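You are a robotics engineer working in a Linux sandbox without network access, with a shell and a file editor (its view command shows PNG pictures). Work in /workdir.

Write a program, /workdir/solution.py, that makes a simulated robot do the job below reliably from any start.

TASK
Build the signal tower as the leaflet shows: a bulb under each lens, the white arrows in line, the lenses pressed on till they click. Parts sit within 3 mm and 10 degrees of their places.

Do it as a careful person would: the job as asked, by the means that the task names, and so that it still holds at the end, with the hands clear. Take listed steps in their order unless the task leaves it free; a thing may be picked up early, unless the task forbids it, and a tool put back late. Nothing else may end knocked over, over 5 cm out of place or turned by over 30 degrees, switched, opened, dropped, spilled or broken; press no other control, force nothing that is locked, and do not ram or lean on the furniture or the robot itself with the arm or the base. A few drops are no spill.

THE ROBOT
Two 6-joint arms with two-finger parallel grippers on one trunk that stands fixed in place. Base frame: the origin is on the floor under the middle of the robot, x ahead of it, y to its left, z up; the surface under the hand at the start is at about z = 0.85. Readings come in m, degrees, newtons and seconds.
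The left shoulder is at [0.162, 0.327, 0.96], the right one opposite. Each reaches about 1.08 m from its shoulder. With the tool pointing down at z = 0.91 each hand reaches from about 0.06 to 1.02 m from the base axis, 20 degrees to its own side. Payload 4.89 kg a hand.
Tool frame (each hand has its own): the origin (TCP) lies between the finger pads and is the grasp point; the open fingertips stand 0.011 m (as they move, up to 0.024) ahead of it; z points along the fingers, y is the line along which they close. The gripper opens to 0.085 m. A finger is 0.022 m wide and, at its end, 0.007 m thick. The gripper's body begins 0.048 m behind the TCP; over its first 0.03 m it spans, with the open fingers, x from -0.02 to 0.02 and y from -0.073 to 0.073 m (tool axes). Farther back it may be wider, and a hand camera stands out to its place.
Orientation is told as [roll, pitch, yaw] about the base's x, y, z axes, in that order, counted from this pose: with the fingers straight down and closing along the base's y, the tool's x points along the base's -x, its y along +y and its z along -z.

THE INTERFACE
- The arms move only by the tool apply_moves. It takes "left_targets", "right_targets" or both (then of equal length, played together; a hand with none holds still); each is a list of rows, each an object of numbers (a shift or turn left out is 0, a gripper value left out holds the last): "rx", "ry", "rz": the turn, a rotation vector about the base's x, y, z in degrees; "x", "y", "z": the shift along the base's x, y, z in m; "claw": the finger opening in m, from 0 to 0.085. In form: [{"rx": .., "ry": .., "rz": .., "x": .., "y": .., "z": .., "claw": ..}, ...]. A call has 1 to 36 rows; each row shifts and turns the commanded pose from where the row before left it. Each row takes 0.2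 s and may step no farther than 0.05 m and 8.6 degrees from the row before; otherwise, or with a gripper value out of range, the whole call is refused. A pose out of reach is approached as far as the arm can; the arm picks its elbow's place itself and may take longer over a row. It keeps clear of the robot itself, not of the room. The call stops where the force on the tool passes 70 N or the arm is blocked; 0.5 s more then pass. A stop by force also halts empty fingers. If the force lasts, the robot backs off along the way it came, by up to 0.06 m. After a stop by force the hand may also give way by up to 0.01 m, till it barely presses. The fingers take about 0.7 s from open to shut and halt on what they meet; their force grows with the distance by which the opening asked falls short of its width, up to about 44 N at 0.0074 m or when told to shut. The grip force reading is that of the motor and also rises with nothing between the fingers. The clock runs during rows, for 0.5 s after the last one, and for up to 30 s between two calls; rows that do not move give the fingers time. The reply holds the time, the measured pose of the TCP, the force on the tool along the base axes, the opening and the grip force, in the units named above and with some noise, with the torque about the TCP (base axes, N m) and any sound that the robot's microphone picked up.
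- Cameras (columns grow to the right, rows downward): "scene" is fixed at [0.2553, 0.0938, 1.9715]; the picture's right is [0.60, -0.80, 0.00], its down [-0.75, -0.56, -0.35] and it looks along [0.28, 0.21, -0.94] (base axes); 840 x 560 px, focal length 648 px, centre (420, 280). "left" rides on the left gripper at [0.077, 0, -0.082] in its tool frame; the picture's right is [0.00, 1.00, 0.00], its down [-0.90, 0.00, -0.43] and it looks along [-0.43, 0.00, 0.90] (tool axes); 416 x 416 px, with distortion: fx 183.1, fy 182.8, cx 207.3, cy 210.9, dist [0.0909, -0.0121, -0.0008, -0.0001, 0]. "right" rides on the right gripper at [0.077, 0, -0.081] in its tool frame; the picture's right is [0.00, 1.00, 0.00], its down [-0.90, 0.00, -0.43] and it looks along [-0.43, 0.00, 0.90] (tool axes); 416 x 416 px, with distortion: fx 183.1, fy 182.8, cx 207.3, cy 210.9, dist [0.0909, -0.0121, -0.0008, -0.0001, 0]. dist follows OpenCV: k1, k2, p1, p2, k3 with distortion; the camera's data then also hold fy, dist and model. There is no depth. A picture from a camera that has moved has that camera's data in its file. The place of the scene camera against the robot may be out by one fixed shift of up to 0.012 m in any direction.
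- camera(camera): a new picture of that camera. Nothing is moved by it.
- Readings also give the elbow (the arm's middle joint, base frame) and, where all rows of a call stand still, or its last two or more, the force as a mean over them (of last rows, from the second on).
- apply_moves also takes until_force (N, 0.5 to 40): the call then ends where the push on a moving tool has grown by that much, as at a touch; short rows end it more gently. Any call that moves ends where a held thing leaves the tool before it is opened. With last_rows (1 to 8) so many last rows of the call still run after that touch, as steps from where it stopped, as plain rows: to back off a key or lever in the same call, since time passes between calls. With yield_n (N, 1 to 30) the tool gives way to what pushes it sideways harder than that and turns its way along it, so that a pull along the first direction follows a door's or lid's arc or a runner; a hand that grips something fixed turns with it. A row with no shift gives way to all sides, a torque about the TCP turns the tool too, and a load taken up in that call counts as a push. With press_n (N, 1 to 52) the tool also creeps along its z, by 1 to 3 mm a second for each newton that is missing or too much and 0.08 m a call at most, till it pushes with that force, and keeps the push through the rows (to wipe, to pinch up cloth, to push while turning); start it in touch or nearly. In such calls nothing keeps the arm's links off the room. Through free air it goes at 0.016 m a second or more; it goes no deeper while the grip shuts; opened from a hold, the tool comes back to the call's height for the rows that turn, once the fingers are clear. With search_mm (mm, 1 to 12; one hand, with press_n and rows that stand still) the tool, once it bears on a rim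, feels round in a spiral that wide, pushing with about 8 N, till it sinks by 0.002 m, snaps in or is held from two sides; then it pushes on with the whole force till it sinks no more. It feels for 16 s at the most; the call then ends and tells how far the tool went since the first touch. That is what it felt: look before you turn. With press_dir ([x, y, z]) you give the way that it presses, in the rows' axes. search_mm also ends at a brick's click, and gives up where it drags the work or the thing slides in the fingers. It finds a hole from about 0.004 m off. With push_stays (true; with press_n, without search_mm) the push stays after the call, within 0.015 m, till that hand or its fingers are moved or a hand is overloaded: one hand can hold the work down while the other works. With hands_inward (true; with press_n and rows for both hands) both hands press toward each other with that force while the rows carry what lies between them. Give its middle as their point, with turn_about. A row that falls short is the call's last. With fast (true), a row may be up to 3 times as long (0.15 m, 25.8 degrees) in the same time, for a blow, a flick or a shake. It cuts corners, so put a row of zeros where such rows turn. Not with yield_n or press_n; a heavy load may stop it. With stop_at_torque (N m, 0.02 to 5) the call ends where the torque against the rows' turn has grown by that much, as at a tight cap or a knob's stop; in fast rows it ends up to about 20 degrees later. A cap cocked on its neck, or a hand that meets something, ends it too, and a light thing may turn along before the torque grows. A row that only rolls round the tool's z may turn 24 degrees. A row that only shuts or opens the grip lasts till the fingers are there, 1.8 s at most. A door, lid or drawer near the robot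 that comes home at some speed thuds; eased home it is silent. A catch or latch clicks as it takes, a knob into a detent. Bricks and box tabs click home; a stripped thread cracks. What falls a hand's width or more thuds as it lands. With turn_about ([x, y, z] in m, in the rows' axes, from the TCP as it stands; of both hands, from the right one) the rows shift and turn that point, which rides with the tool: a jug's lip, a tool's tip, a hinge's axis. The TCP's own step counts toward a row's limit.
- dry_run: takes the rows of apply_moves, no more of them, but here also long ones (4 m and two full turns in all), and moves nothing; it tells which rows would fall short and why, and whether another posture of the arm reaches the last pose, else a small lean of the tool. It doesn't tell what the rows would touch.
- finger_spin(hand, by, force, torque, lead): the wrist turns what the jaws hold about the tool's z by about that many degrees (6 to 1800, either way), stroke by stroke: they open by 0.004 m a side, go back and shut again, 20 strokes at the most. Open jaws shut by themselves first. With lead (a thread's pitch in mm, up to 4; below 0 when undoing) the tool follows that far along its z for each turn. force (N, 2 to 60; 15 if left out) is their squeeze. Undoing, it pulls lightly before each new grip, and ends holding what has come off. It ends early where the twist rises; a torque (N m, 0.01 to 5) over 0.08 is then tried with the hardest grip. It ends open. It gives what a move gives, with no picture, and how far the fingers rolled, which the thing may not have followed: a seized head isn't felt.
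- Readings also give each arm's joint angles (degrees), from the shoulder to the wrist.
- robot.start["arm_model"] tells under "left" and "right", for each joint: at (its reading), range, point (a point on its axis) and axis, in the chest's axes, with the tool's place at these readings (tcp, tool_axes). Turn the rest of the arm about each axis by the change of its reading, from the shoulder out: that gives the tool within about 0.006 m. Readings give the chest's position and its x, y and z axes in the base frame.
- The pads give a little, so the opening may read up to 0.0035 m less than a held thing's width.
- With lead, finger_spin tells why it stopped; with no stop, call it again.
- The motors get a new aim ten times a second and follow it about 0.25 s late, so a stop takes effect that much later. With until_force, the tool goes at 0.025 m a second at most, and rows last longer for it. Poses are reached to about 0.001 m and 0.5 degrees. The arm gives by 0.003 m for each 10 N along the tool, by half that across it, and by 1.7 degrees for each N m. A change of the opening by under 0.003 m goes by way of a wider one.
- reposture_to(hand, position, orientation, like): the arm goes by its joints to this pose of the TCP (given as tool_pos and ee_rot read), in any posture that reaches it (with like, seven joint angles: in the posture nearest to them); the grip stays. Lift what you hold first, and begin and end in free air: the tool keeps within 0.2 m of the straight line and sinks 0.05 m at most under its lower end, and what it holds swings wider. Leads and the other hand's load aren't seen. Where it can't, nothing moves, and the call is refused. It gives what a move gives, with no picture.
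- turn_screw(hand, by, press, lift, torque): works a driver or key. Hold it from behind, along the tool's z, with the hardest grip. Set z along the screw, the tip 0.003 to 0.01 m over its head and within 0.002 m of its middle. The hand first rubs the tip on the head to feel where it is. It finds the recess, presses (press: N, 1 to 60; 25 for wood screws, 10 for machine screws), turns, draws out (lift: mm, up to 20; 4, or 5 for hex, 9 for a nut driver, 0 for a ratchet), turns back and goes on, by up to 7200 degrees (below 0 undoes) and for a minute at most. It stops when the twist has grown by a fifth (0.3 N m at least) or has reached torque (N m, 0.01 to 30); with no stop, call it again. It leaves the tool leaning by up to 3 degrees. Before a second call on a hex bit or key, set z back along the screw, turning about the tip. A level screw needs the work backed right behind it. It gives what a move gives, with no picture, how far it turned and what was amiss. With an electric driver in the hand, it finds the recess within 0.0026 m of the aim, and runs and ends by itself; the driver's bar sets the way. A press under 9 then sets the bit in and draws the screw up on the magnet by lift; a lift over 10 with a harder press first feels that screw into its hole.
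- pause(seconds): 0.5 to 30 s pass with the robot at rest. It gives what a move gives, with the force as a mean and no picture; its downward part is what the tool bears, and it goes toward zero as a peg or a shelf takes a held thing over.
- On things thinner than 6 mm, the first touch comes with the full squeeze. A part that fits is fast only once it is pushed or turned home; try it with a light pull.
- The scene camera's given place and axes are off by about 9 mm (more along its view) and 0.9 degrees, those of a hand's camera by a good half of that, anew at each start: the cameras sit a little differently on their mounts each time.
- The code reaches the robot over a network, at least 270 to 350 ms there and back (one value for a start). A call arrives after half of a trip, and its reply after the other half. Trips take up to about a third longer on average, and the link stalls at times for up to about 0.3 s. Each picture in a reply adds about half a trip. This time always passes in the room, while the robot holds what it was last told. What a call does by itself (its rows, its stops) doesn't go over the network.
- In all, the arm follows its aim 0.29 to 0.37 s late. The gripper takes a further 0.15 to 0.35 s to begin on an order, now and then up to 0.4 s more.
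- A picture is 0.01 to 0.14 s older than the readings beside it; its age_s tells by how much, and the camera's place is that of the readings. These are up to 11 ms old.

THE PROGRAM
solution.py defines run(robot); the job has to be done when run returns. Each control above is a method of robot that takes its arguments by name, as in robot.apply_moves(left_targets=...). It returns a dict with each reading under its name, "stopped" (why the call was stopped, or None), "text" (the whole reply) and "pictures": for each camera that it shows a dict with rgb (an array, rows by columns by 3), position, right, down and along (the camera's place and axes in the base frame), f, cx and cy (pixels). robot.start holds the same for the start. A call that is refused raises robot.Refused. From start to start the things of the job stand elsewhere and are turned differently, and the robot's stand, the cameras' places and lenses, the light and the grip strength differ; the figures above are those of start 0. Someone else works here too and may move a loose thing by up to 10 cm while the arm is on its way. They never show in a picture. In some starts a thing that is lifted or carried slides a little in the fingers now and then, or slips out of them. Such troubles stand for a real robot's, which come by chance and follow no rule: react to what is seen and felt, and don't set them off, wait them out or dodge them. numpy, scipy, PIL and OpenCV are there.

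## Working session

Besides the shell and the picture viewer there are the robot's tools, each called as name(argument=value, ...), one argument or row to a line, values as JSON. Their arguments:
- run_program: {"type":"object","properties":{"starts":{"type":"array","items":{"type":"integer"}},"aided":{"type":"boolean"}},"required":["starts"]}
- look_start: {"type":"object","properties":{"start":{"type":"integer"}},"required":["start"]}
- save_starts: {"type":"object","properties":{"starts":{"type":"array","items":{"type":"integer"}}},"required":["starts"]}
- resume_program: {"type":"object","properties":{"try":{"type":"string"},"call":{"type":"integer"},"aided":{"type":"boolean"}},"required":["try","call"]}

Start 0 reads:
time: 0.0
left_tool_pos: [0.4055, 0.601, 1.2107]
left_ee_rot: [0.0, 0.0, 0.0]
left_contact_force: [0.9, -0.1, -0.2]
left_wrist_torque: [0.01, 0.02, -0.01]
left_finger_gap: 0.0851
left_grasp_force: 0.1
left_joint angles: [-47.8, -15.9, 0.0, 93.6, 77.6, 90.0, -47.8]
left_elbow: [-0.0158, 0.3282, 1.3679]
right_tool_pos: [0.386, 0.0399, 1.2052]
right_ee_rot: [0.0, 0.0, 0.0]
right_contact_force: [0.1, -0.6, -1.1]
right_wrist_torque: [-0.01, -0.02, 0.02]
right_finger_gap: 0.0848
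right_grasp_force: 0.1
right_joint angles: [41.0, 8.3, 0.0, 71.9, 80.2, 90.0, 41.0]
right_elbow: [0.0996, -0.3746, 1.3822]
chest position: [-0.0, 0.0001, 0.9599]
chest axes: [[1.0, -0.0002, 0.0], [0.0002, 1.0, 0.0], [0.0, 0.0, 1.0]]
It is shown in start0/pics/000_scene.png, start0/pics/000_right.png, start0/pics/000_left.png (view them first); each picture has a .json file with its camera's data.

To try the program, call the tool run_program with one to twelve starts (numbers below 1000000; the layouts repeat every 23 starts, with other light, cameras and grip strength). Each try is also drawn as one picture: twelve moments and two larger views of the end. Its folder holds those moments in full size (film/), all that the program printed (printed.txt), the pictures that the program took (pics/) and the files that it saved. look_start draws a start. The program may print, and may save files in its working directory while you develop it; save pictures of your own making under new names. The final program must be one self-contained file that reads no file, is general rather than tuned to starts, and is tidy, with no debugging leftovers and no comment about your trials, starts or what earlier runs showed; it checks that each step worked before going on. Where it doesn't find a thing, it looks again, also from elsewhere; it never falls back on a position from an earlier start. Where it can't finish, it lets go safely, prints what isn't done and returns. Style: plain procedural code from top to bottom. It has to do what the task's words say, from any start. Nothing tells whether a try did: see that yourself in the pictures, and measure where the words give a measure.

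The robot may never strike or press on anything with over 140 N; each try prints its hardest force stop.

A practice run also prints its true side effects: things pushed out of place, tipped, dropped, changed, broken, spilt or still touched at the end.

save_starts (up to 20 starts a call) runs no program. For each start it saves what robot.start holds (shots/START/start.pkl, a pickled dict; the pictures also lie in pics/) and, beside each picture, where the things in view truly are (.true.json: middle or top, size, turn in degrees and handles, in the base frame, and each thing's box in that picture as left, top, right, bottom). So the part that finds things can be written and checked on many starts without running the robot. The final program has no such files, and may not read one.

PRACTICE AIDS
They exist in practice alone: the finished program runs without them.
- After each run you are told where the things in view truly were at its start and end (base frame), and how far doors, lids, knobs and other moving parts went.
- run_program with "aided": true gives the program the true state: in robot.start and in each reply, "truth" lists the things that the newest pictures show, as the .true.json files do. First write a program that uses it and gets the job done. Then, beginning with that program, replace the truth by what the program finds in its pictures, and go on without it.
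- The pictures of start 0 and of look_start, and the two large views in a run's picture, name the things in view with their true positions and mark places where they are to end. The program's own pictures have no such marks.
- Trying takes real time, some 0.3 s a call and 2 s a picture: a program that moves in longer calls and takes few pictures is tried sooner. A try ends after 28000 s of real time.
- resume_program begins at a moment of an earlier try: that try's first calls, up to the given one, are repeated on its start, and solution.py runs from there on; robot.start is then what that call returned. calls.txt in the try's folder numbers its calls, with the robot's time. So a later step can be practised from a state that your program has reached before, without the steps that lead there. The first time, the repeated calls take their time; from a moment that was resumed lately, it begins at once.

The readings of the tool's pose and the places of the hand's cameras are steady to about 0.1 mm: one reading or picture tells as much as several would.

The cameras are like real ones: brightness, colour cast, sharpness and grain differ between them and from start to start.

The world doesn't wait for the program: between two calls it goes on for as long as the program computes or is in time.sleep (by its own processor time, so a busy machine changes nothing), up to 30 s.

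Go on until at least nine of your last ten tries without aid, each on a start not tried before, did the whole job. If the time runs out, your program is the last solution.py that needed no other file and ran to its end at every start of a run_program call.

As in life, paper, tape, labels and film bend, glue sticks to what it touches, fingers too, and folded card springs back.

```bash
cd /workdir; ls -laR . | head -50; cat start0/pics/*.json; nproc; free -g
```

```text
.:
total 16
drwxr-xr-x  4 agent agent 4096 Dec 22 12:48 .
drwxr-xr-x 22 root  root  4096 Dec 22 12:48 ..
drwxr-xr-x  2 agent agent 4096 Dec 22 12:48 pics
drwxr-xr-x  3 agent agent 4096 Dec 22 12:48 start0

./pics:
total 8
drwxr-xr-x 2 agent agent 4096 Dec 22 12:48 .
drwxr-xr-x 4 agent agent 4096 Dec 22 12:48 ..

./start0:
total 12
drwxr-xr-x 3 agent agent 4096 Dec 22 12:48 .
drwxr-xr-x 4 agent agent 4096 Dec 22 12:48 ..
drwxr-xr-x 2 agent agent 4096 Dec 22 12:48 pics

./start0/pics:
total 1020
drwxr-xr-x 2 agent agent   4096 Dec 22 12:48 .
drwxr-xr-x 3 agent agent   4096 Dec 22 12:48 ..
-rw-r--r-- 1 agent agent    276 Jan  1  1970 000_left.json
-rw-r--r-- 1 agent agent 209139 Jan  1  1970 000_left.png
-rw-r--r-- 1 agent agent    277 Jan  1  1970 000_right.json
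-rw-r--r-- 1 agent agent 203276 Jan  1  1970 000_right.png
-rw-r--r-- 1 agent agent    198 Jan  1  1970 000_scene.json
-rw-r--r-- 1 agent agent 602690 Jan  1  1970 000_scene.png
{"position": [0.3273, 0.6023, 1.2923], "right": [0.0017, 1.0, -0.0009], "down": [0.9028, -0.001, 0.4301], "along": [0.4301, -0.0016, -0.9028], "f": 183.1, "cx": 207.3, "cy": 210.9, "fy": 182.8, "dist": [0.0909, -0.0121, -0.0008, -0.0001, 0], "model": "radial", "age_s": 0.053}{"position": [0.3091, 0.0395, 1.2863], "right": [0.0016, 1.0, -0.0007], "down": [0.9025, -0.0011, 0.4306], "along": [0.4306, -0.0012, -0.9025], "f": 183.1, "cx": 207.3, "cy": 210.9, "fy": 182.8, "dist": [0.0909, -0.0121, -0.0008, -0.0001, 0], "model": "radial", "age_s": 0.051}{"position": [0.2553, 0.0938, 1.9715], "right": [0.5994, -0.8005, 0.0], "down": [-0.7513, -0.5625, -0.3451], "along": [0.2763, 0.2069, -0.9385], "f": 648.1, "cx": 420.0, "cy": 280.0, "age_s": 0.055}2
               total        used        free      shared  buff/cache   available
Mem:               3           0           3           0           0           3
Swap:              0           0           0
```

View /workdir/start0/pics/000_scene.png

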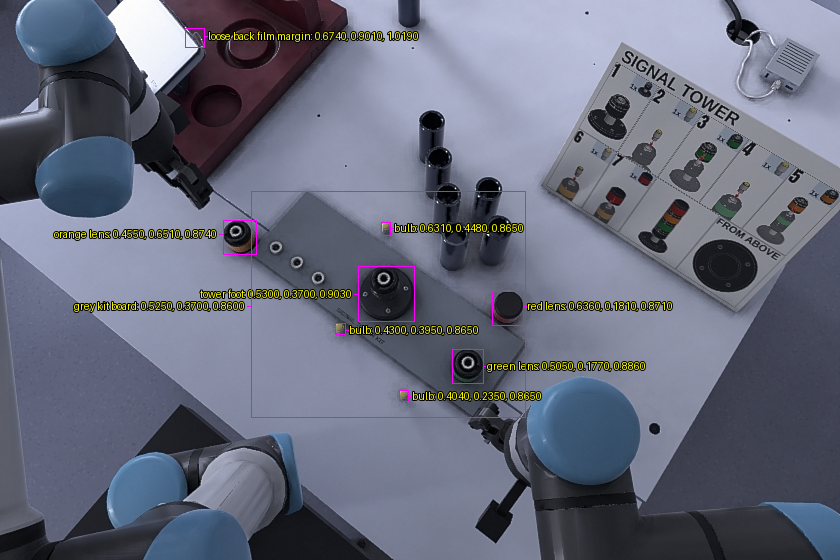

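View /workdir/start0/pics/000_right.png

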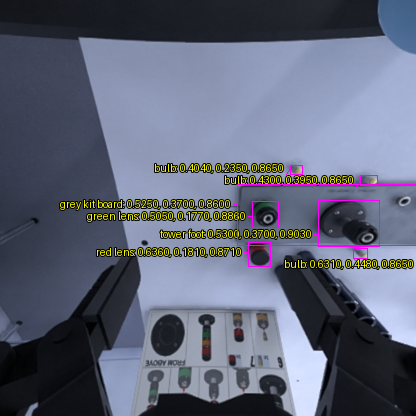

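View /workdir/start0/pics/000_left.png

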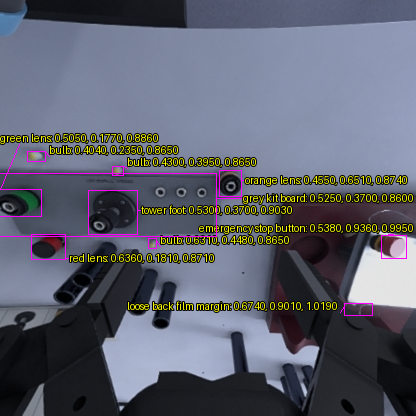

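save_starts(
  starts=[0,1,2,3,4,5,6,7,8,9,10,11],
)

```text
shots/0: start.pkl, pics/000_scene.true.json, pics/000_right.true.json, pics/000_left.true.json
shots/1: start.pkl, pics/000_scene.true.json, pics/000_right.true.json, pics/000_left.true.json
shots/2: start.pkl, pics/000_scene.true.json, pics/000_right.true.json, pics/000_left.true.json
shots/3: start.pkl, pics/000_scene.true.json, pics/000_right.true.json, pics/000_left.true.json
shots/4: start.pkl, pics/000_scene.true.json, pics/000_right.true.json, pics/000_left.true.json
shots/5: start.pkl, pics/000_scene.true.json, pics/000_right.true.json, pics/000_left.true.json
shots/6: start.pkl, pics/000_scene.true.json, pics/000_right.true.json, pics/000_left.true.json
shots/7: start.pkl, pics/000_scene.true.json, pics/000_right.true.json, pics/000_left.true.json
shots/8: start.pkl, pics/000_scene.true.json, pics/000_right.true.json, pics/000_left.true.json
shots/9: start.pkl, pics/000_scene.true.json, pics/000_right.true.json, pics/000_left.true.json
shots/10: start.pkl, pics/000_scene.true.json, pics/000_right.true.json, pics/000_left.true.json
shots/11: start.pkl, pics/000_scene.true.json, pics/000_right.true.json, pics/000_left.true.json
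```

save_starts(
  starts=[12,13,14,15,16,17,18,19,20,21,22],
)

```text
shots/12: start.pkl, pics/000_scene.true.json, pics/000_right.true.json, pics/000_left.true.json
shots/13: start.pkl, pics/000_scene.true.json, pics/000_right.true.json, pics/000_left.true.json
shots/14: start.pkl, pics/000_scene.true.json, pics/000_right.true.json, pics/000_left.true.json
shots/15: start.pkl, pics/000_scene.true.json, pics/000_right.true.json, pics/000_left.true.json
shots/16: start.pkl, pics/000_scene.true.json, pics/000_right.true.json, pics/000_left.true.json
shots/17: start.pkl, pics/000_scene.true.json, pics/000_right.true.json, pics/000_left.true.json
shots/18: start.pkl, pics/000_scene.true.json, pics/000_right.true.json, pics/000_left.true.json
shots/19: start.pkl, pics/000_scene.true.json, pics/000_right.true.json, pics/000_left.true.json
shots/20: start.pkl, pics/000_scene.true.json, pics/000_right.true.json, pics/000_left.true.json
shots/21: start.pkl, pics/000_scene.true.json, pics/000_right.true.json, pics/000_left.true.json
shots/22: start.pkl, pics/000_scene.true.json, pics/000_right.true.json, pics/000_left.true.json
```

```bash
cd /workdir; ls shots/0 shots/0/pics; cat shots/0/pics/000_scene.true.json; python3 -c "
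import pickle
d=pickle.load(open('shots/0/start.pkl','rb'))
for k,v in d.items():
    if k=='pictures':
        for c,p in v.items(): print(c,{a:(b if a!='rgb' else b.shape) for a,b in p.items()})
    else: print(k,v)
"; python3 -V; pip list 2>/dev/null
```

```text
shots/0:
pics
start.pkl

shots/0/pics:
000_left.json
000_left.png
000_left.true.json
000_right.json
000_right.png
000_right.true.json
000_scene.json
000_scene.png
000_scene.true.json
{"time_s": 0.0, "things": [{"name": "bulb", "centre": [0.43, 0.395, 0.865], "size": [0.016, 0.016, 0.03], "yaw": -52.0, "tilt": 0, "foot_top_z": [0.85, 0.88], "box": [335, 323, 345, 334]}, {"name": "bulb", "centre": [0.631, 0.448, 0.865], "size": [0.016, 0.016, 0.03], "yaw": -59.0, "tilt": 0, "foot_top_z": [0.85, 0.88], "box": [381, 222, 390, 235]}, {"name": "bulb", "centre": [0.404, 0.235, 0.865], "size": [0.016, 0.016, 0.03], "yaw": -93.0, "tilt": 0, "foot_top_z": [0.85, 0.88], "box": [399, 390, 408, 401]}, {"name": "green lens", "centre": [0.505, 0.177, 0.886], "size": [0.05, 0.05, 0.048], "yaw": 5.0, "tilt": 0, "foot_top_z": [0.862, 0.91], "box": [452, 349, 483, 383]}, {"name": "orange lens", "centre": [0.455, 0.651, 0.874], "size": [0.05, 0.05, 0.048], "yaw": -111.0, "tilt": 0, "foot_top_z": [0.85, 0.898], "box": [223, 220, 256, 254]}, {"name": "red lens", "centre": [0.636, 0.181, 0.871], "size": [0.05, 0.05, 0.042], "yaw": -173.0, "tilt": 0, "foot_top_z": [0.85, 0.892], "box": [492, 291, 523, 325]}, {"name": "tower foot", "centre": [0.53, 0.37, 0.903], "size": [0.1, 0.1, 0.083], "yaw": -90.0, "tilt": 0, "foot_top_z": [0.862, 0.945], "box": [358, 266, 414, 321]}, {"name": "emergency stop button", "centre": [0.538, 0.936, 0.995], "handles": [[0.538, 0.936, 0.996]], "moves": "slides", "axis": [0.24, -0.28, -0.93], "now": 0.0,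 "shut_open": [0.0, 0.005]}, {"name": "grey kit board", "centre": [0.525, 0.37, 0.86], "size": [0.5, 0.16, 0.02], "yaw": -90.0, "tilt": 0, "foot_top_z": [0.85, 0.87], "box": [251, 191, 525, 417]}, {"name": "loose back film margin", "centre": [0.674, 0.901, 1.019], "moves": "turns", "axis": [-0.29, -0.93, 0.21], "pivot": [0.686, 0.948, 1.0], "now": -0.0, "shut_open": [-100.0, 100.0], "box": [185, 28, 204, 47]}]}stopped None
text time: 0.0
left_tool_pos: [0.4055, 0.601, 1.2107]
left_ee_rot: [0.0, 0.0, 0.0]
left_contact_force: [0.9, -0.1, -0.2]
left_wrist_torque: [0.01, 0.02, -0.01]
left_finger_gap: 0.0851
left_grasp_force: 0.1
left_joint angles: [-47.8, -15.9, 0.0, 93.6, 77.6, 90.0, -47.8]
left_elbow: [-0.0158, 0.3282, 1.3679]
right_tool_pos: [0.386, 0.0399, 1.2052]
right_ee_rot: [0.0, 0.0, 0.0]
right_contact_force: [0.1, -0.6, -1.1]
right_wrist_torque: [-0.01, -0.02, 0.02]
right_finger_gap: 0.0848
right_grasp_force: 0.1
right_joint angles: [41.0, 8.3, 0.0, 71.9, 80.2, 90.0, 41.0]
right_elbow: [0.0996, -0.3746, 1.3822]
chest position: [-0.0, 0.0001, 0.9599]
chest axes: [[1.0, -0.0002, 0.0], [0.0002, 1.0, 0.0], [0.0, 0.0, 1.0]]
time 0.0
left_tool_pos [0.4055, 0.601, 1.2107]
left_ee_rot [0.0, 0.0, 0.0]
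left_contact_force [0.9, -0.1, -0.2]
left_wrist_torque [0.01, 0.02, -0.01]
left_finger_gap 0.0851
left_grasp_force 0.1
left_joint angles [-47.8, -15.9, 0.0, 93.6, 77.6, 90.0, -47.8]
left_elbow [-0.0158, 0.3282, 1.3679]
right_tool_pos [0.386, 0.0399, 1.2052]
right_ee_rot [0.0, 0.0, 0.0]
right_contact_force [0.1, -0.6, -1.1]
right_wrist_torque [-0.01, -0.02, 0.02]
right_finger_gap 0.0848
right_grasp_force 0.1
right_joint angles [41.0, 8.3, 0.0, 71.9, 80.2, 90.0, 41.0]
right_elbow [0.0996, -0.3746, 1.3822]
chest position [-0.0, 0.0001, 0.9599]
chest axes [[1.0, -0.0002, 0.0], [0.0002, 1.0, 0.0], [0.0, 0.0, 1.0]]
scene {'position': array([0.2553, 0.0938, 1.9715]), 'right': array([ 0.5994, -0.8005,  0.    ]), 'down': array([-0.7513, -0.5625, -0.3451]), 'along': array([ 0.2763,  0.2069, -0.9385]), 'f': 648.1, 'cx': 420.0, 'cy': 280.0, 'age_s': 0.055, 'rgb': (560, 840, 3)}
right {'position': array([0.3091, 0.0395, 1.2863]), 'right': array([ 1.6e-03,  1.0e+00, -7.0e-04]), 'down': array([ 0.9025, -0.0011,  0.4306]), 'along': array([ 0.4306, -0.0012, -0.9025]), 'f': 183.1, 'cx': 207.3, 'cy': 210.9, 'fy': 182.8, 'dist': array([ 0.0909, -0.0121, -0.0008, -0.0001,  0.    ]), 'model': 'radial', 'age_s': 0.051, 'rgb': (416, 416, 3)}
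left {'position': array([0.3273, 0.6023, 1.2923]), 'right': array([ 1.7e-03,  1.0e+00, -9.0e-04]), 'down': array([ 0.9028, -0.001 ,  0.4301]), 'along': array([ 0.4301, -0.0016, -0.9028]), 'f': 183.1, 'cx': 207.3, 'cy': 210.9, 'fy': 182.8, 'dist': array([ 0.0909, -0.0121, -0.0008, -0.0001,  0.    ]), 'model': 'radial', 'age_s': 0.053, 'rgb': (416, 416, 3)}
arm_model {'left': {'at': [-47.77, -15.94, 0.0, 93.56, 77.62, 90.0, -47.78], 'range': [[-170.0, 170.0], [-95.0, 112.0], [0.0, 0.0], [2.0, 164.0], [-66.0, 273.0], [-170.0, 170.0], [-175.0, 175.0]], 'point': [[0.06, 0.42, 0.0], [0.1622, 0.3273, 0.0], [0.1622, 0.3273, 0.0], [-0.0132, 0.3289, 0.4087], [0.2441, 0.6124, 0.4927], [0.3381, 0.527, 0.4927], [0.4053, 0.6011, 0.3927]], 'axis': [[0.0, 0.0, -1.0], [-0.7405, 0.6721, 0.0], [0.0, 0.0, 0.0], [-0.7405, 0.6721, 0.0], [0.7405, -0.6721, 0.0], [0.6721, 0.7405, 0.0], [-0.0001, 0.0, 1.0]], 'slides': [False, False, False, False, False, False, False], 'tcp': [0.4053, 0.6011, 0.2507], 'tool_axes': [[-1.0, 0.0002, -0.0001], [0.0002, 1.0, 0.0], [0.0001, 0.0, -1.0]]}, 'right': {'at': [40.95, 8.31, 0.0, 71.9, 80.21, 90.01, 40.96], 'range': [[-170.0, 170.0], [-95.0, 112.0], [0.0, 0.0], [2.0, 164.0], [-66.0, 273.0], [-170.0, 170.0], [-175.0, 175.0]], 'point': [[0.06, -0.42, 0.0], [-0.0305, -0.3158, 0.0], [-0.0305, -0.3158, 0.0], [0.1018, -0.3745, 0.4205], [0.3935, -0.1213, 0.4872], [0.3103, -0.0253, 0.4872], [0.3858, 0.0402, 0.3872]], 'axis': [[0.0, 0.0, 1.0], [-0.6555, 0.7552, 0.0], [0.0, 0.0, 0.0], [-0.6555, 0.7552, 0.0], [0.6555, -0.7552, 0.0], [-0.7552, -0.6555, -0.0001], [0.0002, -0.0001, -1.0]], 'slides': [False, False, False, False, False, False, False], 'tcp': [0.3859, 0.0402, 0.2452], 'tool_axes': [[-1.0, 0.0002, -0.0002], [0.0002, 1.0, -0.0001], [0.0002, -0.0001, -1.0]]}}
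Python 3.13.15
```

```bash
cd /workdir; python3 -c "
import pickle,json
for s in range(23):
    d=pickle.load(open(f'shots/{s}/start.pkl','rb'))
    print('==',s,d['left_tool_pos'],d['right_tool_pos'],d['chest position'],d['scene']['position'],d['scene']['along'],d['scene']['f'],d['left']['f'],d['left']['dist'][:2], d['arm_model']['left']['point'][0])
    seen={}
    for c in ['scene','left','right']:
        for t in json.load(open(f'shots/{s}/pics/000_{c}.true.json'))['things']:
            seen.setdefault((t['name'],tuple(t['centre'])),[t,''])[1]+=c[0] if 'box' in t else ''
    for (n,c),(t,w) in seen.items(): print('   ',n,c,t.get('size'),t.get('yaw'),t.get('tilt'),t.get('foot_top_z'),w)
"; python3 -c "import cv2,scipy,numpy;print(cv2.__version__,scipy.__version__,numpy.__version__)"; python3 -c "import matplotlib"; python3 -c "import torch"; which gcc
```

```text
4.12.0 1.16.1 2.3.5Traceback (most recent call last):
  File "<string>", line 5, in <module>
    print('==',s,d['left_tool_pos'],d['right_tool_pos'],d['chest position'],d['scene']['position'],d['scene']['along'],d['scene']['f'],d['left']['f'],d['left']['dist'][:2], d['arm_model']['left']['point'][0])
                                                                            ~^^^^^^^^^
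KeyError: 'scene'
Traceback (most recent call last):
  File "<string>", line 1, in <module>
    import matplotlib
ModuleNotFoundError: No module named 'matplotlib'
Traceback (most recent call last):
  File "<string>", line 1, in <module>
    import torch
ModuleNotFoundError: No module named 'torch'
which: no gcc in (/usr/local/sbin:/usr/local/bin:/usr/sbin:/usr/bin:/sbin:/bin)
```

View /workdir/shots/0/pics/000_scene.png

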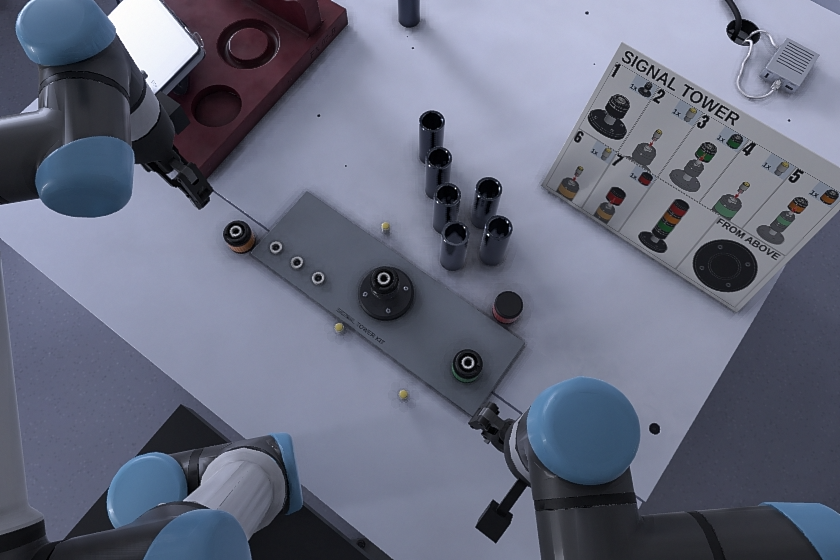

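```bash
cd /workdir; python3 -c "
import pickle,json
for s in range(23):
    d=pickle.load(open(f'shots/{s}/start.pkl','rb'));P=d['pictures']
    print('==',s,d['left_tool_pos'],d['right_tool_pos'],d['chest position'],P['scene']['position'],P['scene']['along'],P['scene']['f'],P['left']['f'],P['left']['dist'][:2])
    seen={}
    for c in ['scene','left','right']:
        for t in json.load(open(f'shots/{s}/pics/000_{c}.true.json'))['things']:
            seen.setdefault((t['name'],tuple(t.get('centre',[]))),[t,''])[1]+=c[0] if 'box' in t else ''
    print('  '+'; '.join(f\"{n[:6]} {c} y{t.get('yaw')} t{t.get('tilt')} {w}\" for (n,c),(t,w) in seen.items() if any(k in n for k in ['bulb','lens','foot','board'])))
    print('  others:',[n for (n,c) in seen if not any(k in n for k in ['bulb','lens','foot','board'])])
"
```

```text
== 0 [0.4055, 0.601, 1.2107] [0.386, 0.0399, 1.2052] [-0.0, 0.0001, 0.9599] [0.2553 0.0938 1.9715] [ 0.2763  0.2069 -0.9385] 648.1 183.1 [ 0.0909 -0.0121]
  bulb (0.43, 0.395, 0.865) y-52.0 t0 slr; bulb (0.631, 0.448, 0.865) y-59.0 t0 slr; bulb (0.404, 0.235, 0.865) y-93.0 t0 slr; green  (0.505, 0.177, 0.886) y5.0 t0 slr; orange (0.455, 0.651, 0.874) y-111.0 t0 sl; red le (0.636, 0.181, 0.871) y-173.0 t0 slr; tower  (0.53, 0.37, 0.903) y-90.0 t0 slr; grey k (0.525, 0.37, 0.86) y-90.0 t0 slr
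  others: ['emergency stop button', 'loose back film margin']
== 1 [0.5317, 0.1776, 1.1504] [0.6039, -0.3412, 1.1369] [-0.0001, 0.0001, 0.9601] [0.8368 0.8542 1.8174] [-0.1903 -0.7445 -0.6399] 769.3 183.1 [ 0.0909 -0.0121]
  bulb (0.798, 0.115, 0.865) y-12.0 t0 slr; bulb (0.714, 0.096, 0.865) y29.0 t0 sl; bulb (0.711, -0.283, 0.865) y176.0 t0 slr; green  (0.675, 0.03, 0.874) y-147.0 t0 slr; orange (0.575, -0.056, 0.874) y156.0 t0 slr; red le (0.831, -0.128, 0.877) y-48.0 t16 slr; tower  (0.742, -0.078, 0.903) y-135.0 t0 slr; grey k (0.739, -0.074, 0.86) y-135.0 t0 slr
  others: ['black cylinder', 'black cylinder', 'black cylinder', 'black cylinder', 'signal tower leaflet', 'black cylinder']
== 2 [0.4466, 0.4876, 1.1641] [0.3876, 0.0189, 1.1991] [0.0001, 0.0001, 0.9601] [0.3318 0.2782 1.9376] [ 0.1999 -0.0184 -0.9796] 558.1 183.1 [ 0.0909 -0.0121]
  bulb (0.409, 0.502, 0.858) y93.0 t90 sl; bulb (0.615, 0.622, 0.865) y-38.0 t0 sl; bulb (0.643, 0.455, 0.865) y-106.0 t0 slr; green  (0.529, 0.171, 0.886) y82.0 t0 slr; orange (0.568, 0.323, 0.886) y-170.0 t0 slr; red le (0.411, 0.303, 0.871) y-10.0 t0 slr; tower  (0.53, 0.42, 0.903) y-90.0 t0 slr; grey k (0.525, 0.42, 0.86) y-90.0 t0 slr
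  others: ['black cylinder', 'black cylinder', 'black cylinder', 'black cylinder', 'black cylinder', 'black cylinder']
== 3 [0.4885, 0.5819, 1.1455] [0.3857, 0.0433, 1.2192] [-0.0, -0.0001, 0.9601] [-0.0492  1.4457  2.132 ] [ 0.3471 -0.6588 -0.6675] 769.3 183.1 [ 0.0909 -0.0121]
  bulb (0.589, 0.651, 0.858) y-8.0 t90 sl; bulb (0.408, 0.31, 0.865) y-85.0 t0 slr; bulb (0.615, 0.528, 0.865) y-74.0 t0 slr; green  (0.627, 0.446, 0.88) y87.0 t18 slr; orange (0.485, 0.236, 0.886) y142.0 t0 slr; red le (0.381, 0.505, 0.871) y-11.0 t0 slr; tower  (0.53, 0.37, 0.903) y-90.0 t0 slr; grey k (0.525, 0.37, 0.86) y-90.0 t0 slr
  others: ['black cylinder', 'emergency stop button', 'loose back film margin', 'black cylinder', 'black cylinder', 'black cylinder', 'wooden dowel', 'black cylinder']
== 4 [0.356, 0.4857, 1.1458] [0.387, 0.0283, 1.2276] [-0.0, -0.0001, 0.9599] [0.7025 1.3584 1.731 ] [-0.1353 -0.7901 -0.5978] 769.3 183.1 [ 0.0909 -0.0121]
  bulb (0.391, 0.475, 0.865) y-165.0 t0 slr; bulb (0.384, 0.593, 0.858) y-87.0 t90 sl; bulb (0.507, 0.461, 0.877) y-79.0 t0 slr; green  (0.485, 0.124, 0.886) y-146.0 t0 slr; orange (0.572, 0.249, 0.886) y63.0 t0 slr; red le (0.577, 0.077, 0.871) y-12.0 t0 slr; tower  (0.53, 0.37, 0.903) y-90.0 t0 slr; grey k (0.525, 0.37, 0.86) y-90.0 t0 slr
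  others: ['black cylinder', 'black cylinder']
== 5 [0.5099, 0.2325, 1.1392] [0.5172, -0.2157, 1.2039] [0.0001, -0.0002, 0.9599] [0.8267 0.5796 1.6001] [-0.1925 -0.7084 -0.6791] 718.9 183.1 [ 0.0909 -0.0121]
  bulb (0.845, -0.114, 0.865) y170.0 t0 slr; bulb (0.725, 0.07, 0.865) y-86.0 t0 slr; bulb (0.646, -0.124, 0.877) y-77.0 t0 slr; green  (0.566, -0.325, 0.874) y180.0 t0 sr; orange (0.786, 0.137, 0.874) y30.0 t0 slr; red le (0.647, -0.018, 0.877) y25.0 t16 slr; tower  (0.742, -0.078, 0.903) y-135.0 t0 slr; grey k (0.739, -0.074, 0.86) y-135.0 t0 slr
  others: ['black cylinder', 'black cylinder']
== 6 [0.4354, 0.4786, 1.2289] [0.388, 0.0154, 1.2036] [0.0002, 0.0001, 0.96] [0.5181 1.0181 1.6256] [ 0.0666 -0.6968 -0.7141] 665.2 183.1 [ 0.0909 -0.0121]
  bulb (0.532, 0.57, 0.865) y-80.0 t0 sl; bulb (0.672, 0.657, 0.858) y2.0 t90 sl; bulb (0.506, 0.199, 0.865) y151.0 t0 slr; green  (0.528, 0.366, 0.881) y170.0 t21 slr; orange (0.727, 0.558, 0.88) y163.0 t17 slr; red le (0.52, 0.44, 0.871) y-97.0 t0 slr; tower  (0.63, 0.37, 0.903) y-90.0 t0 slr; grey k (0.625, 0.37, 0.86) y-90.0 t0 slr
  others: []
== 7 [0.4341, 0.4604, 1.1992] [0.3871, 0.0279, 1.2057] [0.0001, -0.0001, 0.96] [0.3055 0.9927 1.6819] [ 0.1763 -0.6734 -0.718 ] 685.7 183.1 [ 0.0909 -0.0121]
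  bulb (0.389, 0.388, 0.865) y-99.0 t0 slr; bulb (0.397, 0.464, 0.865) y-129.0 t0 slr; bulb (0.484, 0.449, 0.877) y-105.0 t0 slr; green  (0.624, 0.114, 0.88) y0.0 t16 slr; orange (0.432, 0.606, 0.881) y-78.0 t20 sl; red le (0.516, 0.075, 0.871) y88.0 t0 slr; tower  (0.53, 0.37, 0.903) y-90.0 t0 slr; grey k (0.525, 0.37, 0.86) y-90.0 t0 slr
  others: ['black cylinder', 'black cylinder', 'black cylinder', 'black cylinder']
== 8 [0.4533, 0.139, 1.1938] [0.4417, -0.3453, 1.178] [-0.0001, -0.0, 0.96] [0.8426 0.3502 1.819 ] [-0.1942 -0.5328 -0.8236] 614.0 183.1 [ 0.0909 -0.0121]
  bulb (0.754, -0.274, 0.877) y-28.0 t0 slr; bulb (0.633, -0.152, 0.865) y11.0 t0 slr; bulb (0.949, -0.035, 0.877) y-42.0 t0 sl; green  (0.863, -0.124, 0.886) y81.0 t0 slr; orange (0.749, -0.059, 0.88) y-146.0 t17 slr; red le (0.594, -0.221, 0.878) y126.0 t19 slr
  others: []
== 9 [0.6004, 0.3634, 1.1638] [0.5523, -0.2668, 1.1454] [0.0, -0.0001, 0.9601] [0.9378 0.5877 1.7179] [-0.2641 -0.6073 -0.7493] 670.2 183.1 [ 0.0909 -0.0121]
  bulb (0.856, 0.212, 0.877) y-101.0 t0 slr; bulb (0.939, 0.198, 0.877) y177.0 t0 slr; bulb (0.655, -0.042, 0.877) y80.0 t0 slr; green  (0.652, 0.06, 0.88) y160.0 t16 slr; orange (0.728, -0.063, 0.886) y135.0 t0 slr; red le (0.725, 0.172, 0.871) y-46.0 t0 slr
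  others: ['black cylinder', 'black cylinder', 'black cylinder']
== 10 [0.3866, 0.4968, 1.1651] [0.3855, 0.0434, 1.2249] [0.0, -0.0, 0.9599] [0.6292 0.9492 1.799 ] [-0.1393 -0.5683 -0.8109] 656.6 183.1 [ 0.0909 -0.0121]
  bulb (0.384, 0.613, 0.865) y-11.0 t0 sl; bulb (0.527, 0.348, 0.877) y-178.0 t0 slr; bulb (0.413, 0.471, 0.865) y8.0 t0 slr; green  (0.631, 0.231, 0.88) y48.0 t15 slr; orange (0.465, 0.295, 0.886) y77.0 t0 slr; red le (0.382, 0.126, 0.871) y87.0 t180 slr; tower  (0.53, 0.42, 0.903) y-90.0 t0 slr; grey k (0.525, 0.42, 0.86) y-90.0 t0 slr
  others: ['black cylinder', 'black cylinder']
== 11 [0.3502, 0.8953, 1.1245] [0.3815, 0.0701, 1.1908] [0.0, -0.0001, 0.9601] [ 0.5973 -0.2225  1.888 ] [ 0.0653  0.5115 -0.8568] 707.2 183.1 [ 0.0909 -0.0121]
  bulb (0.604, 0.454, 0.877) y87.0 t0 slr; bulb (0.653, 0.479, 0.865) y-76.0 t0 slr; bulb (0.414, 0.624, 0.865) y-47.0 t0 sl; green  (0.4, 0.305, 0.874) y-72.0 t0 sr; orange (0.515, 0.617, 0.886) y165.0 t0 sl; red le (0.399, 0.546, 0.871) y-162.0 t0 sl
  others: ['emergency stop button', 'loose front film margin', 'wooden dowel', 'teach pendant']
== 12 [0.326, 0.456, 1.1787] [0.4739, 0.0175, 1.1273] [0.0, -0.0, 0.96] [0.2426 1.022  1.619 ] [ 0.2112 -0.6998 -0.6824] 708.2 183.1 [ 0.0909 -0.0121]
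  bulb (0.403, 0.454, 0.865) y-85.0 t0 sl; bulb (0.418, 0.193, 0.865) y146.0 t0 slr; bulb (0.505, 0.648, 0.858) y171.0 t90 sl; green  (0.496, 0.124, 0.886) y25.0 t0 slr; orange (0.511, 0.274, 0.886) y-97.0 t0 slr; red le (0.601, 0.115, 0.878) y11.0 t19 slr; tower  (0.53, 0.37, 0.903) y-90.0 t0 slr; grey k (0.525, 0.37, 0.86) y-90.0 t0 slr
  others: ['black cylinder', 'black cylinder']
== 13 [0.3506, 0.8937, 1.1502] [0.4731, 0.0331, 1.1607] [-0.0001, 0.0001, 0.9601] [ 0.5658 -0.4332  1.61  ] [ 0.2225  0.7514 -0.6213] 769.3 183.1 [ 0.0909 -0.0121]
  bulb (0.577, 0.72, 0.865) y-17.0 t0 s; bulb (0.624, 0.663, 0.877) y40.0 t0 s; bulb (0.523, 0.253, 0.877) y-170.0 t0 sr; green  (0.61, 0.179, 0.886) y150.0 t0 sr; orange (0.476, 0.697, 0.874) y99.0 t0 sl; red le (0.437, 0.382, 0.871) y-133.0 t0 sr
  others: ['emergency stop button', 'loose front film margin', 'wooden dowel', 'teach pendant']
== 14 [0.4839, 0.2828, 1.1622] [0.4578, -0.1238, 1.2068] [-0.0001, 0.0001, 0.96] [0.8054 0.5056 1.7996] [-0.1546 -0.5776 -0.8015] 756.3 183.1 [ 0.0909 -0.0121]
  bulb (0.97, 0.092, 0.865) y38.0 t0 slr; bulb (0.717, 0.13, 0.865) y-161.0 t0 sl; bulb (0.721, -0.107, 0.877) y-116.0 t0 slr; green  (0.612, -0.145, 0.886) y58.0 t0 slr; orange (0.844, 0.116, 0.886) y-17.0 t0 slr; red le (0.728, -0.186, 0.871) y-63.0 t0 slr
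  others: []
== 15 [0.4179, 0.6459, 1.2176] [0.3822, 0.067, 1.1372] [-0.0001, -0.0, 0.96] [ 0.5056 -0.3541  1.6841] [ 0.2529  0.6765 -0.6916] 769.3 183.1 [ 0.0909 -0.0121]
  bulb (0.757, 0.381, 0.865) y106.0 t0 s; bulb (0.68, 0.584, 0.877) y-88.0 t0 sl; bulb (0.526, 0.516, 0.865) y-16.0 t0 slr; green  (0.588, 0.229, 0.886) y73.0 t0 slr; orange (0.523, 0.575, 0.88) y-180.0 t17 sl; red le (0.492, 0.332, 0.871) y28.0 t0 slr
  others: ['emergency stop button']
== 16 [0.4544, 0.1347, 1.2026] [0.487, -0.2774, 1.2286] [-0.0, 0.0, 0.9601] [1.4127 0.589  1.883 ] [-0.4958 -0.5689 -0.6562] 769.3 183.1 [ 0.0909 -0.0121]
  bulb (0.906, -0.174, 0.865) y-33.0 t0 sr; bulb (0.632, -0.164, 0.865) y110.0 t0 slr; bulb (0.863, 0.102, 0.865) y-22.0 t0 slr; green  (0.774, -0.261, 0.886) y-42.0 t0 slr; orange (1.023, -0.081, 0.88) y-160.0 t16 slr; red le (0.691, -0.29, 0.883) y-39.0 t0 slr
  others: []
== 17 [0.3649, 0.5342, 1.141] [0.4696, 0.0665, 1.1281] [-0.0002, -0.0001, 0.9601] [ 0.5517 -0.3828  1.6933] [ 0.1763  0.701  -0.691 ] 686.7 183.1 [ 0.0909 -0.0121]
  bulb (0.628, 0.462, 0.877) y-89.0 t0 slr; bulb (0.759, 0.387, 0.865) y63.0 t0 lr; bulb (0.508, 0.258, 0.865) y175.0 t0 slr; green  (0.578, 0.122, 0.886) y-27.0 t0 slr; orange (0.515, 0.616, 0.874) y-38.0 t0 sl; red le (0.701, 0.479, 0.883) y-17.0 t0 slr; tower  (0.63, 0.37, 0.903) y-90.0 t0 slr; grey k (0.625, 0.37, 0.86) y-90.0 t0 slr
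  others: ['black cylinder']
== 18 [0.2722, 0.3883, 1.2256] [0.3828, 0.0639, 1.1566] [-0.0001, -0.0002, 0.9599] [-0.0128  1.0032  1.935 ] [ 0.4496 -0.4971 -0.7421] 769.3 183.1 [ 0.0909 -0.0121]
  bulb (0.701, 0.561, 0.865) y-146.0 t0 slr; bulb (0.433, 0.632, 0.865) y20.0 t0 sl; bulb (0.687, 0.474, 0.865) y152.0 t0 slr; green  (0.623, 0.298, 0.886) y145.0 t0 slr; orange (0.466, 0.501, 0.874) y-134.0 t0 slr; red le (0.511, 0.313, 0.883) y-91.0 t0 slr
  others: []
== 19 [0.3798, 0.08, 1.2267] [0.4942, -0.2641, 1.21] [0.0002, -0.0, 0.9599] [0.8975 0.4012 1.7644] [-0.2505 -0.5954 -0.7634] 709.0 183.1 [ 0.0909 -0.0121]
  bulb (0.72, -0.1, 0.865) y154.0 t0 slr; bulb (0.812, -0.03, 0.877) y89.0 t0 sl; bulb (0.799, -0.253, 0.877) y-19.0 t0 sr; green  (0.612, -0.375, 0.874) y61.0 t0 slr; orange (1.0, -0.103, 0.874) y101.0 t0 slr; red le (0.577, -0.143, 0.871) y-86.0 t180 slr
  others: []
== 20 [0.466, 0.0871, 1.1493] [0.4915, -0.2695, 1.1562] [0.0001, 0.0, 0.9599] [0.909  0.8665 1.6858] [-0.1922 -0.8153 -0.5462] 769.3 183.1 [ 0.0909 -0.0121]
  bulb (0.955, -0.054, 0.865) y23.0 t0 slr; bulb (0.731, 0.045, 0.865) y-166.0 t0 slr; bulb (0.705, -0.262, 0.877) y-87.0 t0 slr; green  (0.659, -0.389, 0.874) y73.0 t0 slr; orange (0.677, -0.051, 0.874) y-97.0 t0 slr; red le (0.545, -0.358, 0.871) y116.0 t0 slr; tower  (0.742, -0.148, 0.903) y-135.0 t0 slr; grey k (0.739, -0.145, 0.86) y-135.0 t0 slr
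  others: ['black cylinder', 'black cylinder']
== 21 [0.3861, 0.4889, 1.1699] [0.4694, 0.0657, 1.1256] [-0.0, -0.0001, 0.9601] [0.1771 0.998  1.6361] [ 0.2859 -0.6887 -0.6663] 718.4 183.1 [ 0.0909 -0.0121]
  bulb (0.395, 0.408, 0.865) y10.0 t0 slr; bulb (0.396, 0.549, 0.865) y40.0 t0 sl; bulb (0.519, 0.643, 0.865) y46.0 t0 sl; green  (0.632, 0.186, 0.874) y-4.0 t0 slr; orange (0.536, 0.552, 0.886) y-30.0 t0 sl; red le (0.476, 0.122, 0.883) y18.0 t0 slr; tower  (0.53, 0.37, 0.903) y-90.0 t0 slr; grey k (0.525, 0.37, 0.86) y-90.0 t0 slr
  others: ['black cylinder', 'black cylinder', 'black cylinder', 'black cylinder']
== 22 [0.5029, 0.2473, 1.1765] [0.4621, -0.1063, 1.1927] [0.0002, -0.0, 0.9602] [0.7921 0.7324 1.5156] [-0.1162 -0.81   -0.5749] 769.3 183.1 [ 0.0909 -0.0121]
  bulb (0.722, 0.086, 0.877) y-79.0 t0 sl; bulb (0.738, -0.16, 0.865) y44.0 t0 slr; bulb (0.946, 0.109, 0.877) y-116.0 t0 slr; green  (0.587, -0.013, 0.881) y112.0 t18 slr; orange (0.788, 0.195, 0.874) y-135.0 t0 slr; red le (0.541, -0.095, 0.883) y-38.0 t0 slr; tower  (0.742, -0.007, 0.903) y-135.0 t0 slr; grey k (0.739, -0.004, 0.86) y-135.0 t0 slr
  others: ['black cylinder']
```

```bash
cd /workdir; mkdir -p v; python3 -c "
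from PIL import Image
for k in range(4):
    W=Image.new('RGB',(840*2,560*3))
    for i in range(6):
        s=k*6+i+1
        if s<23: W.paste(Image.open(f'shots/{s}/pics/000_scene.png'),((i%2)*840,(i//2)*560))
    W.save(f'v/m{k}.png')
Image.open('shots/0/pics/000_scene.png').crop((530,30,840,320)).resize((1240,1160),Image.LANCZOS).save('v/leaf.png')
"
```

```text
(no output)
```

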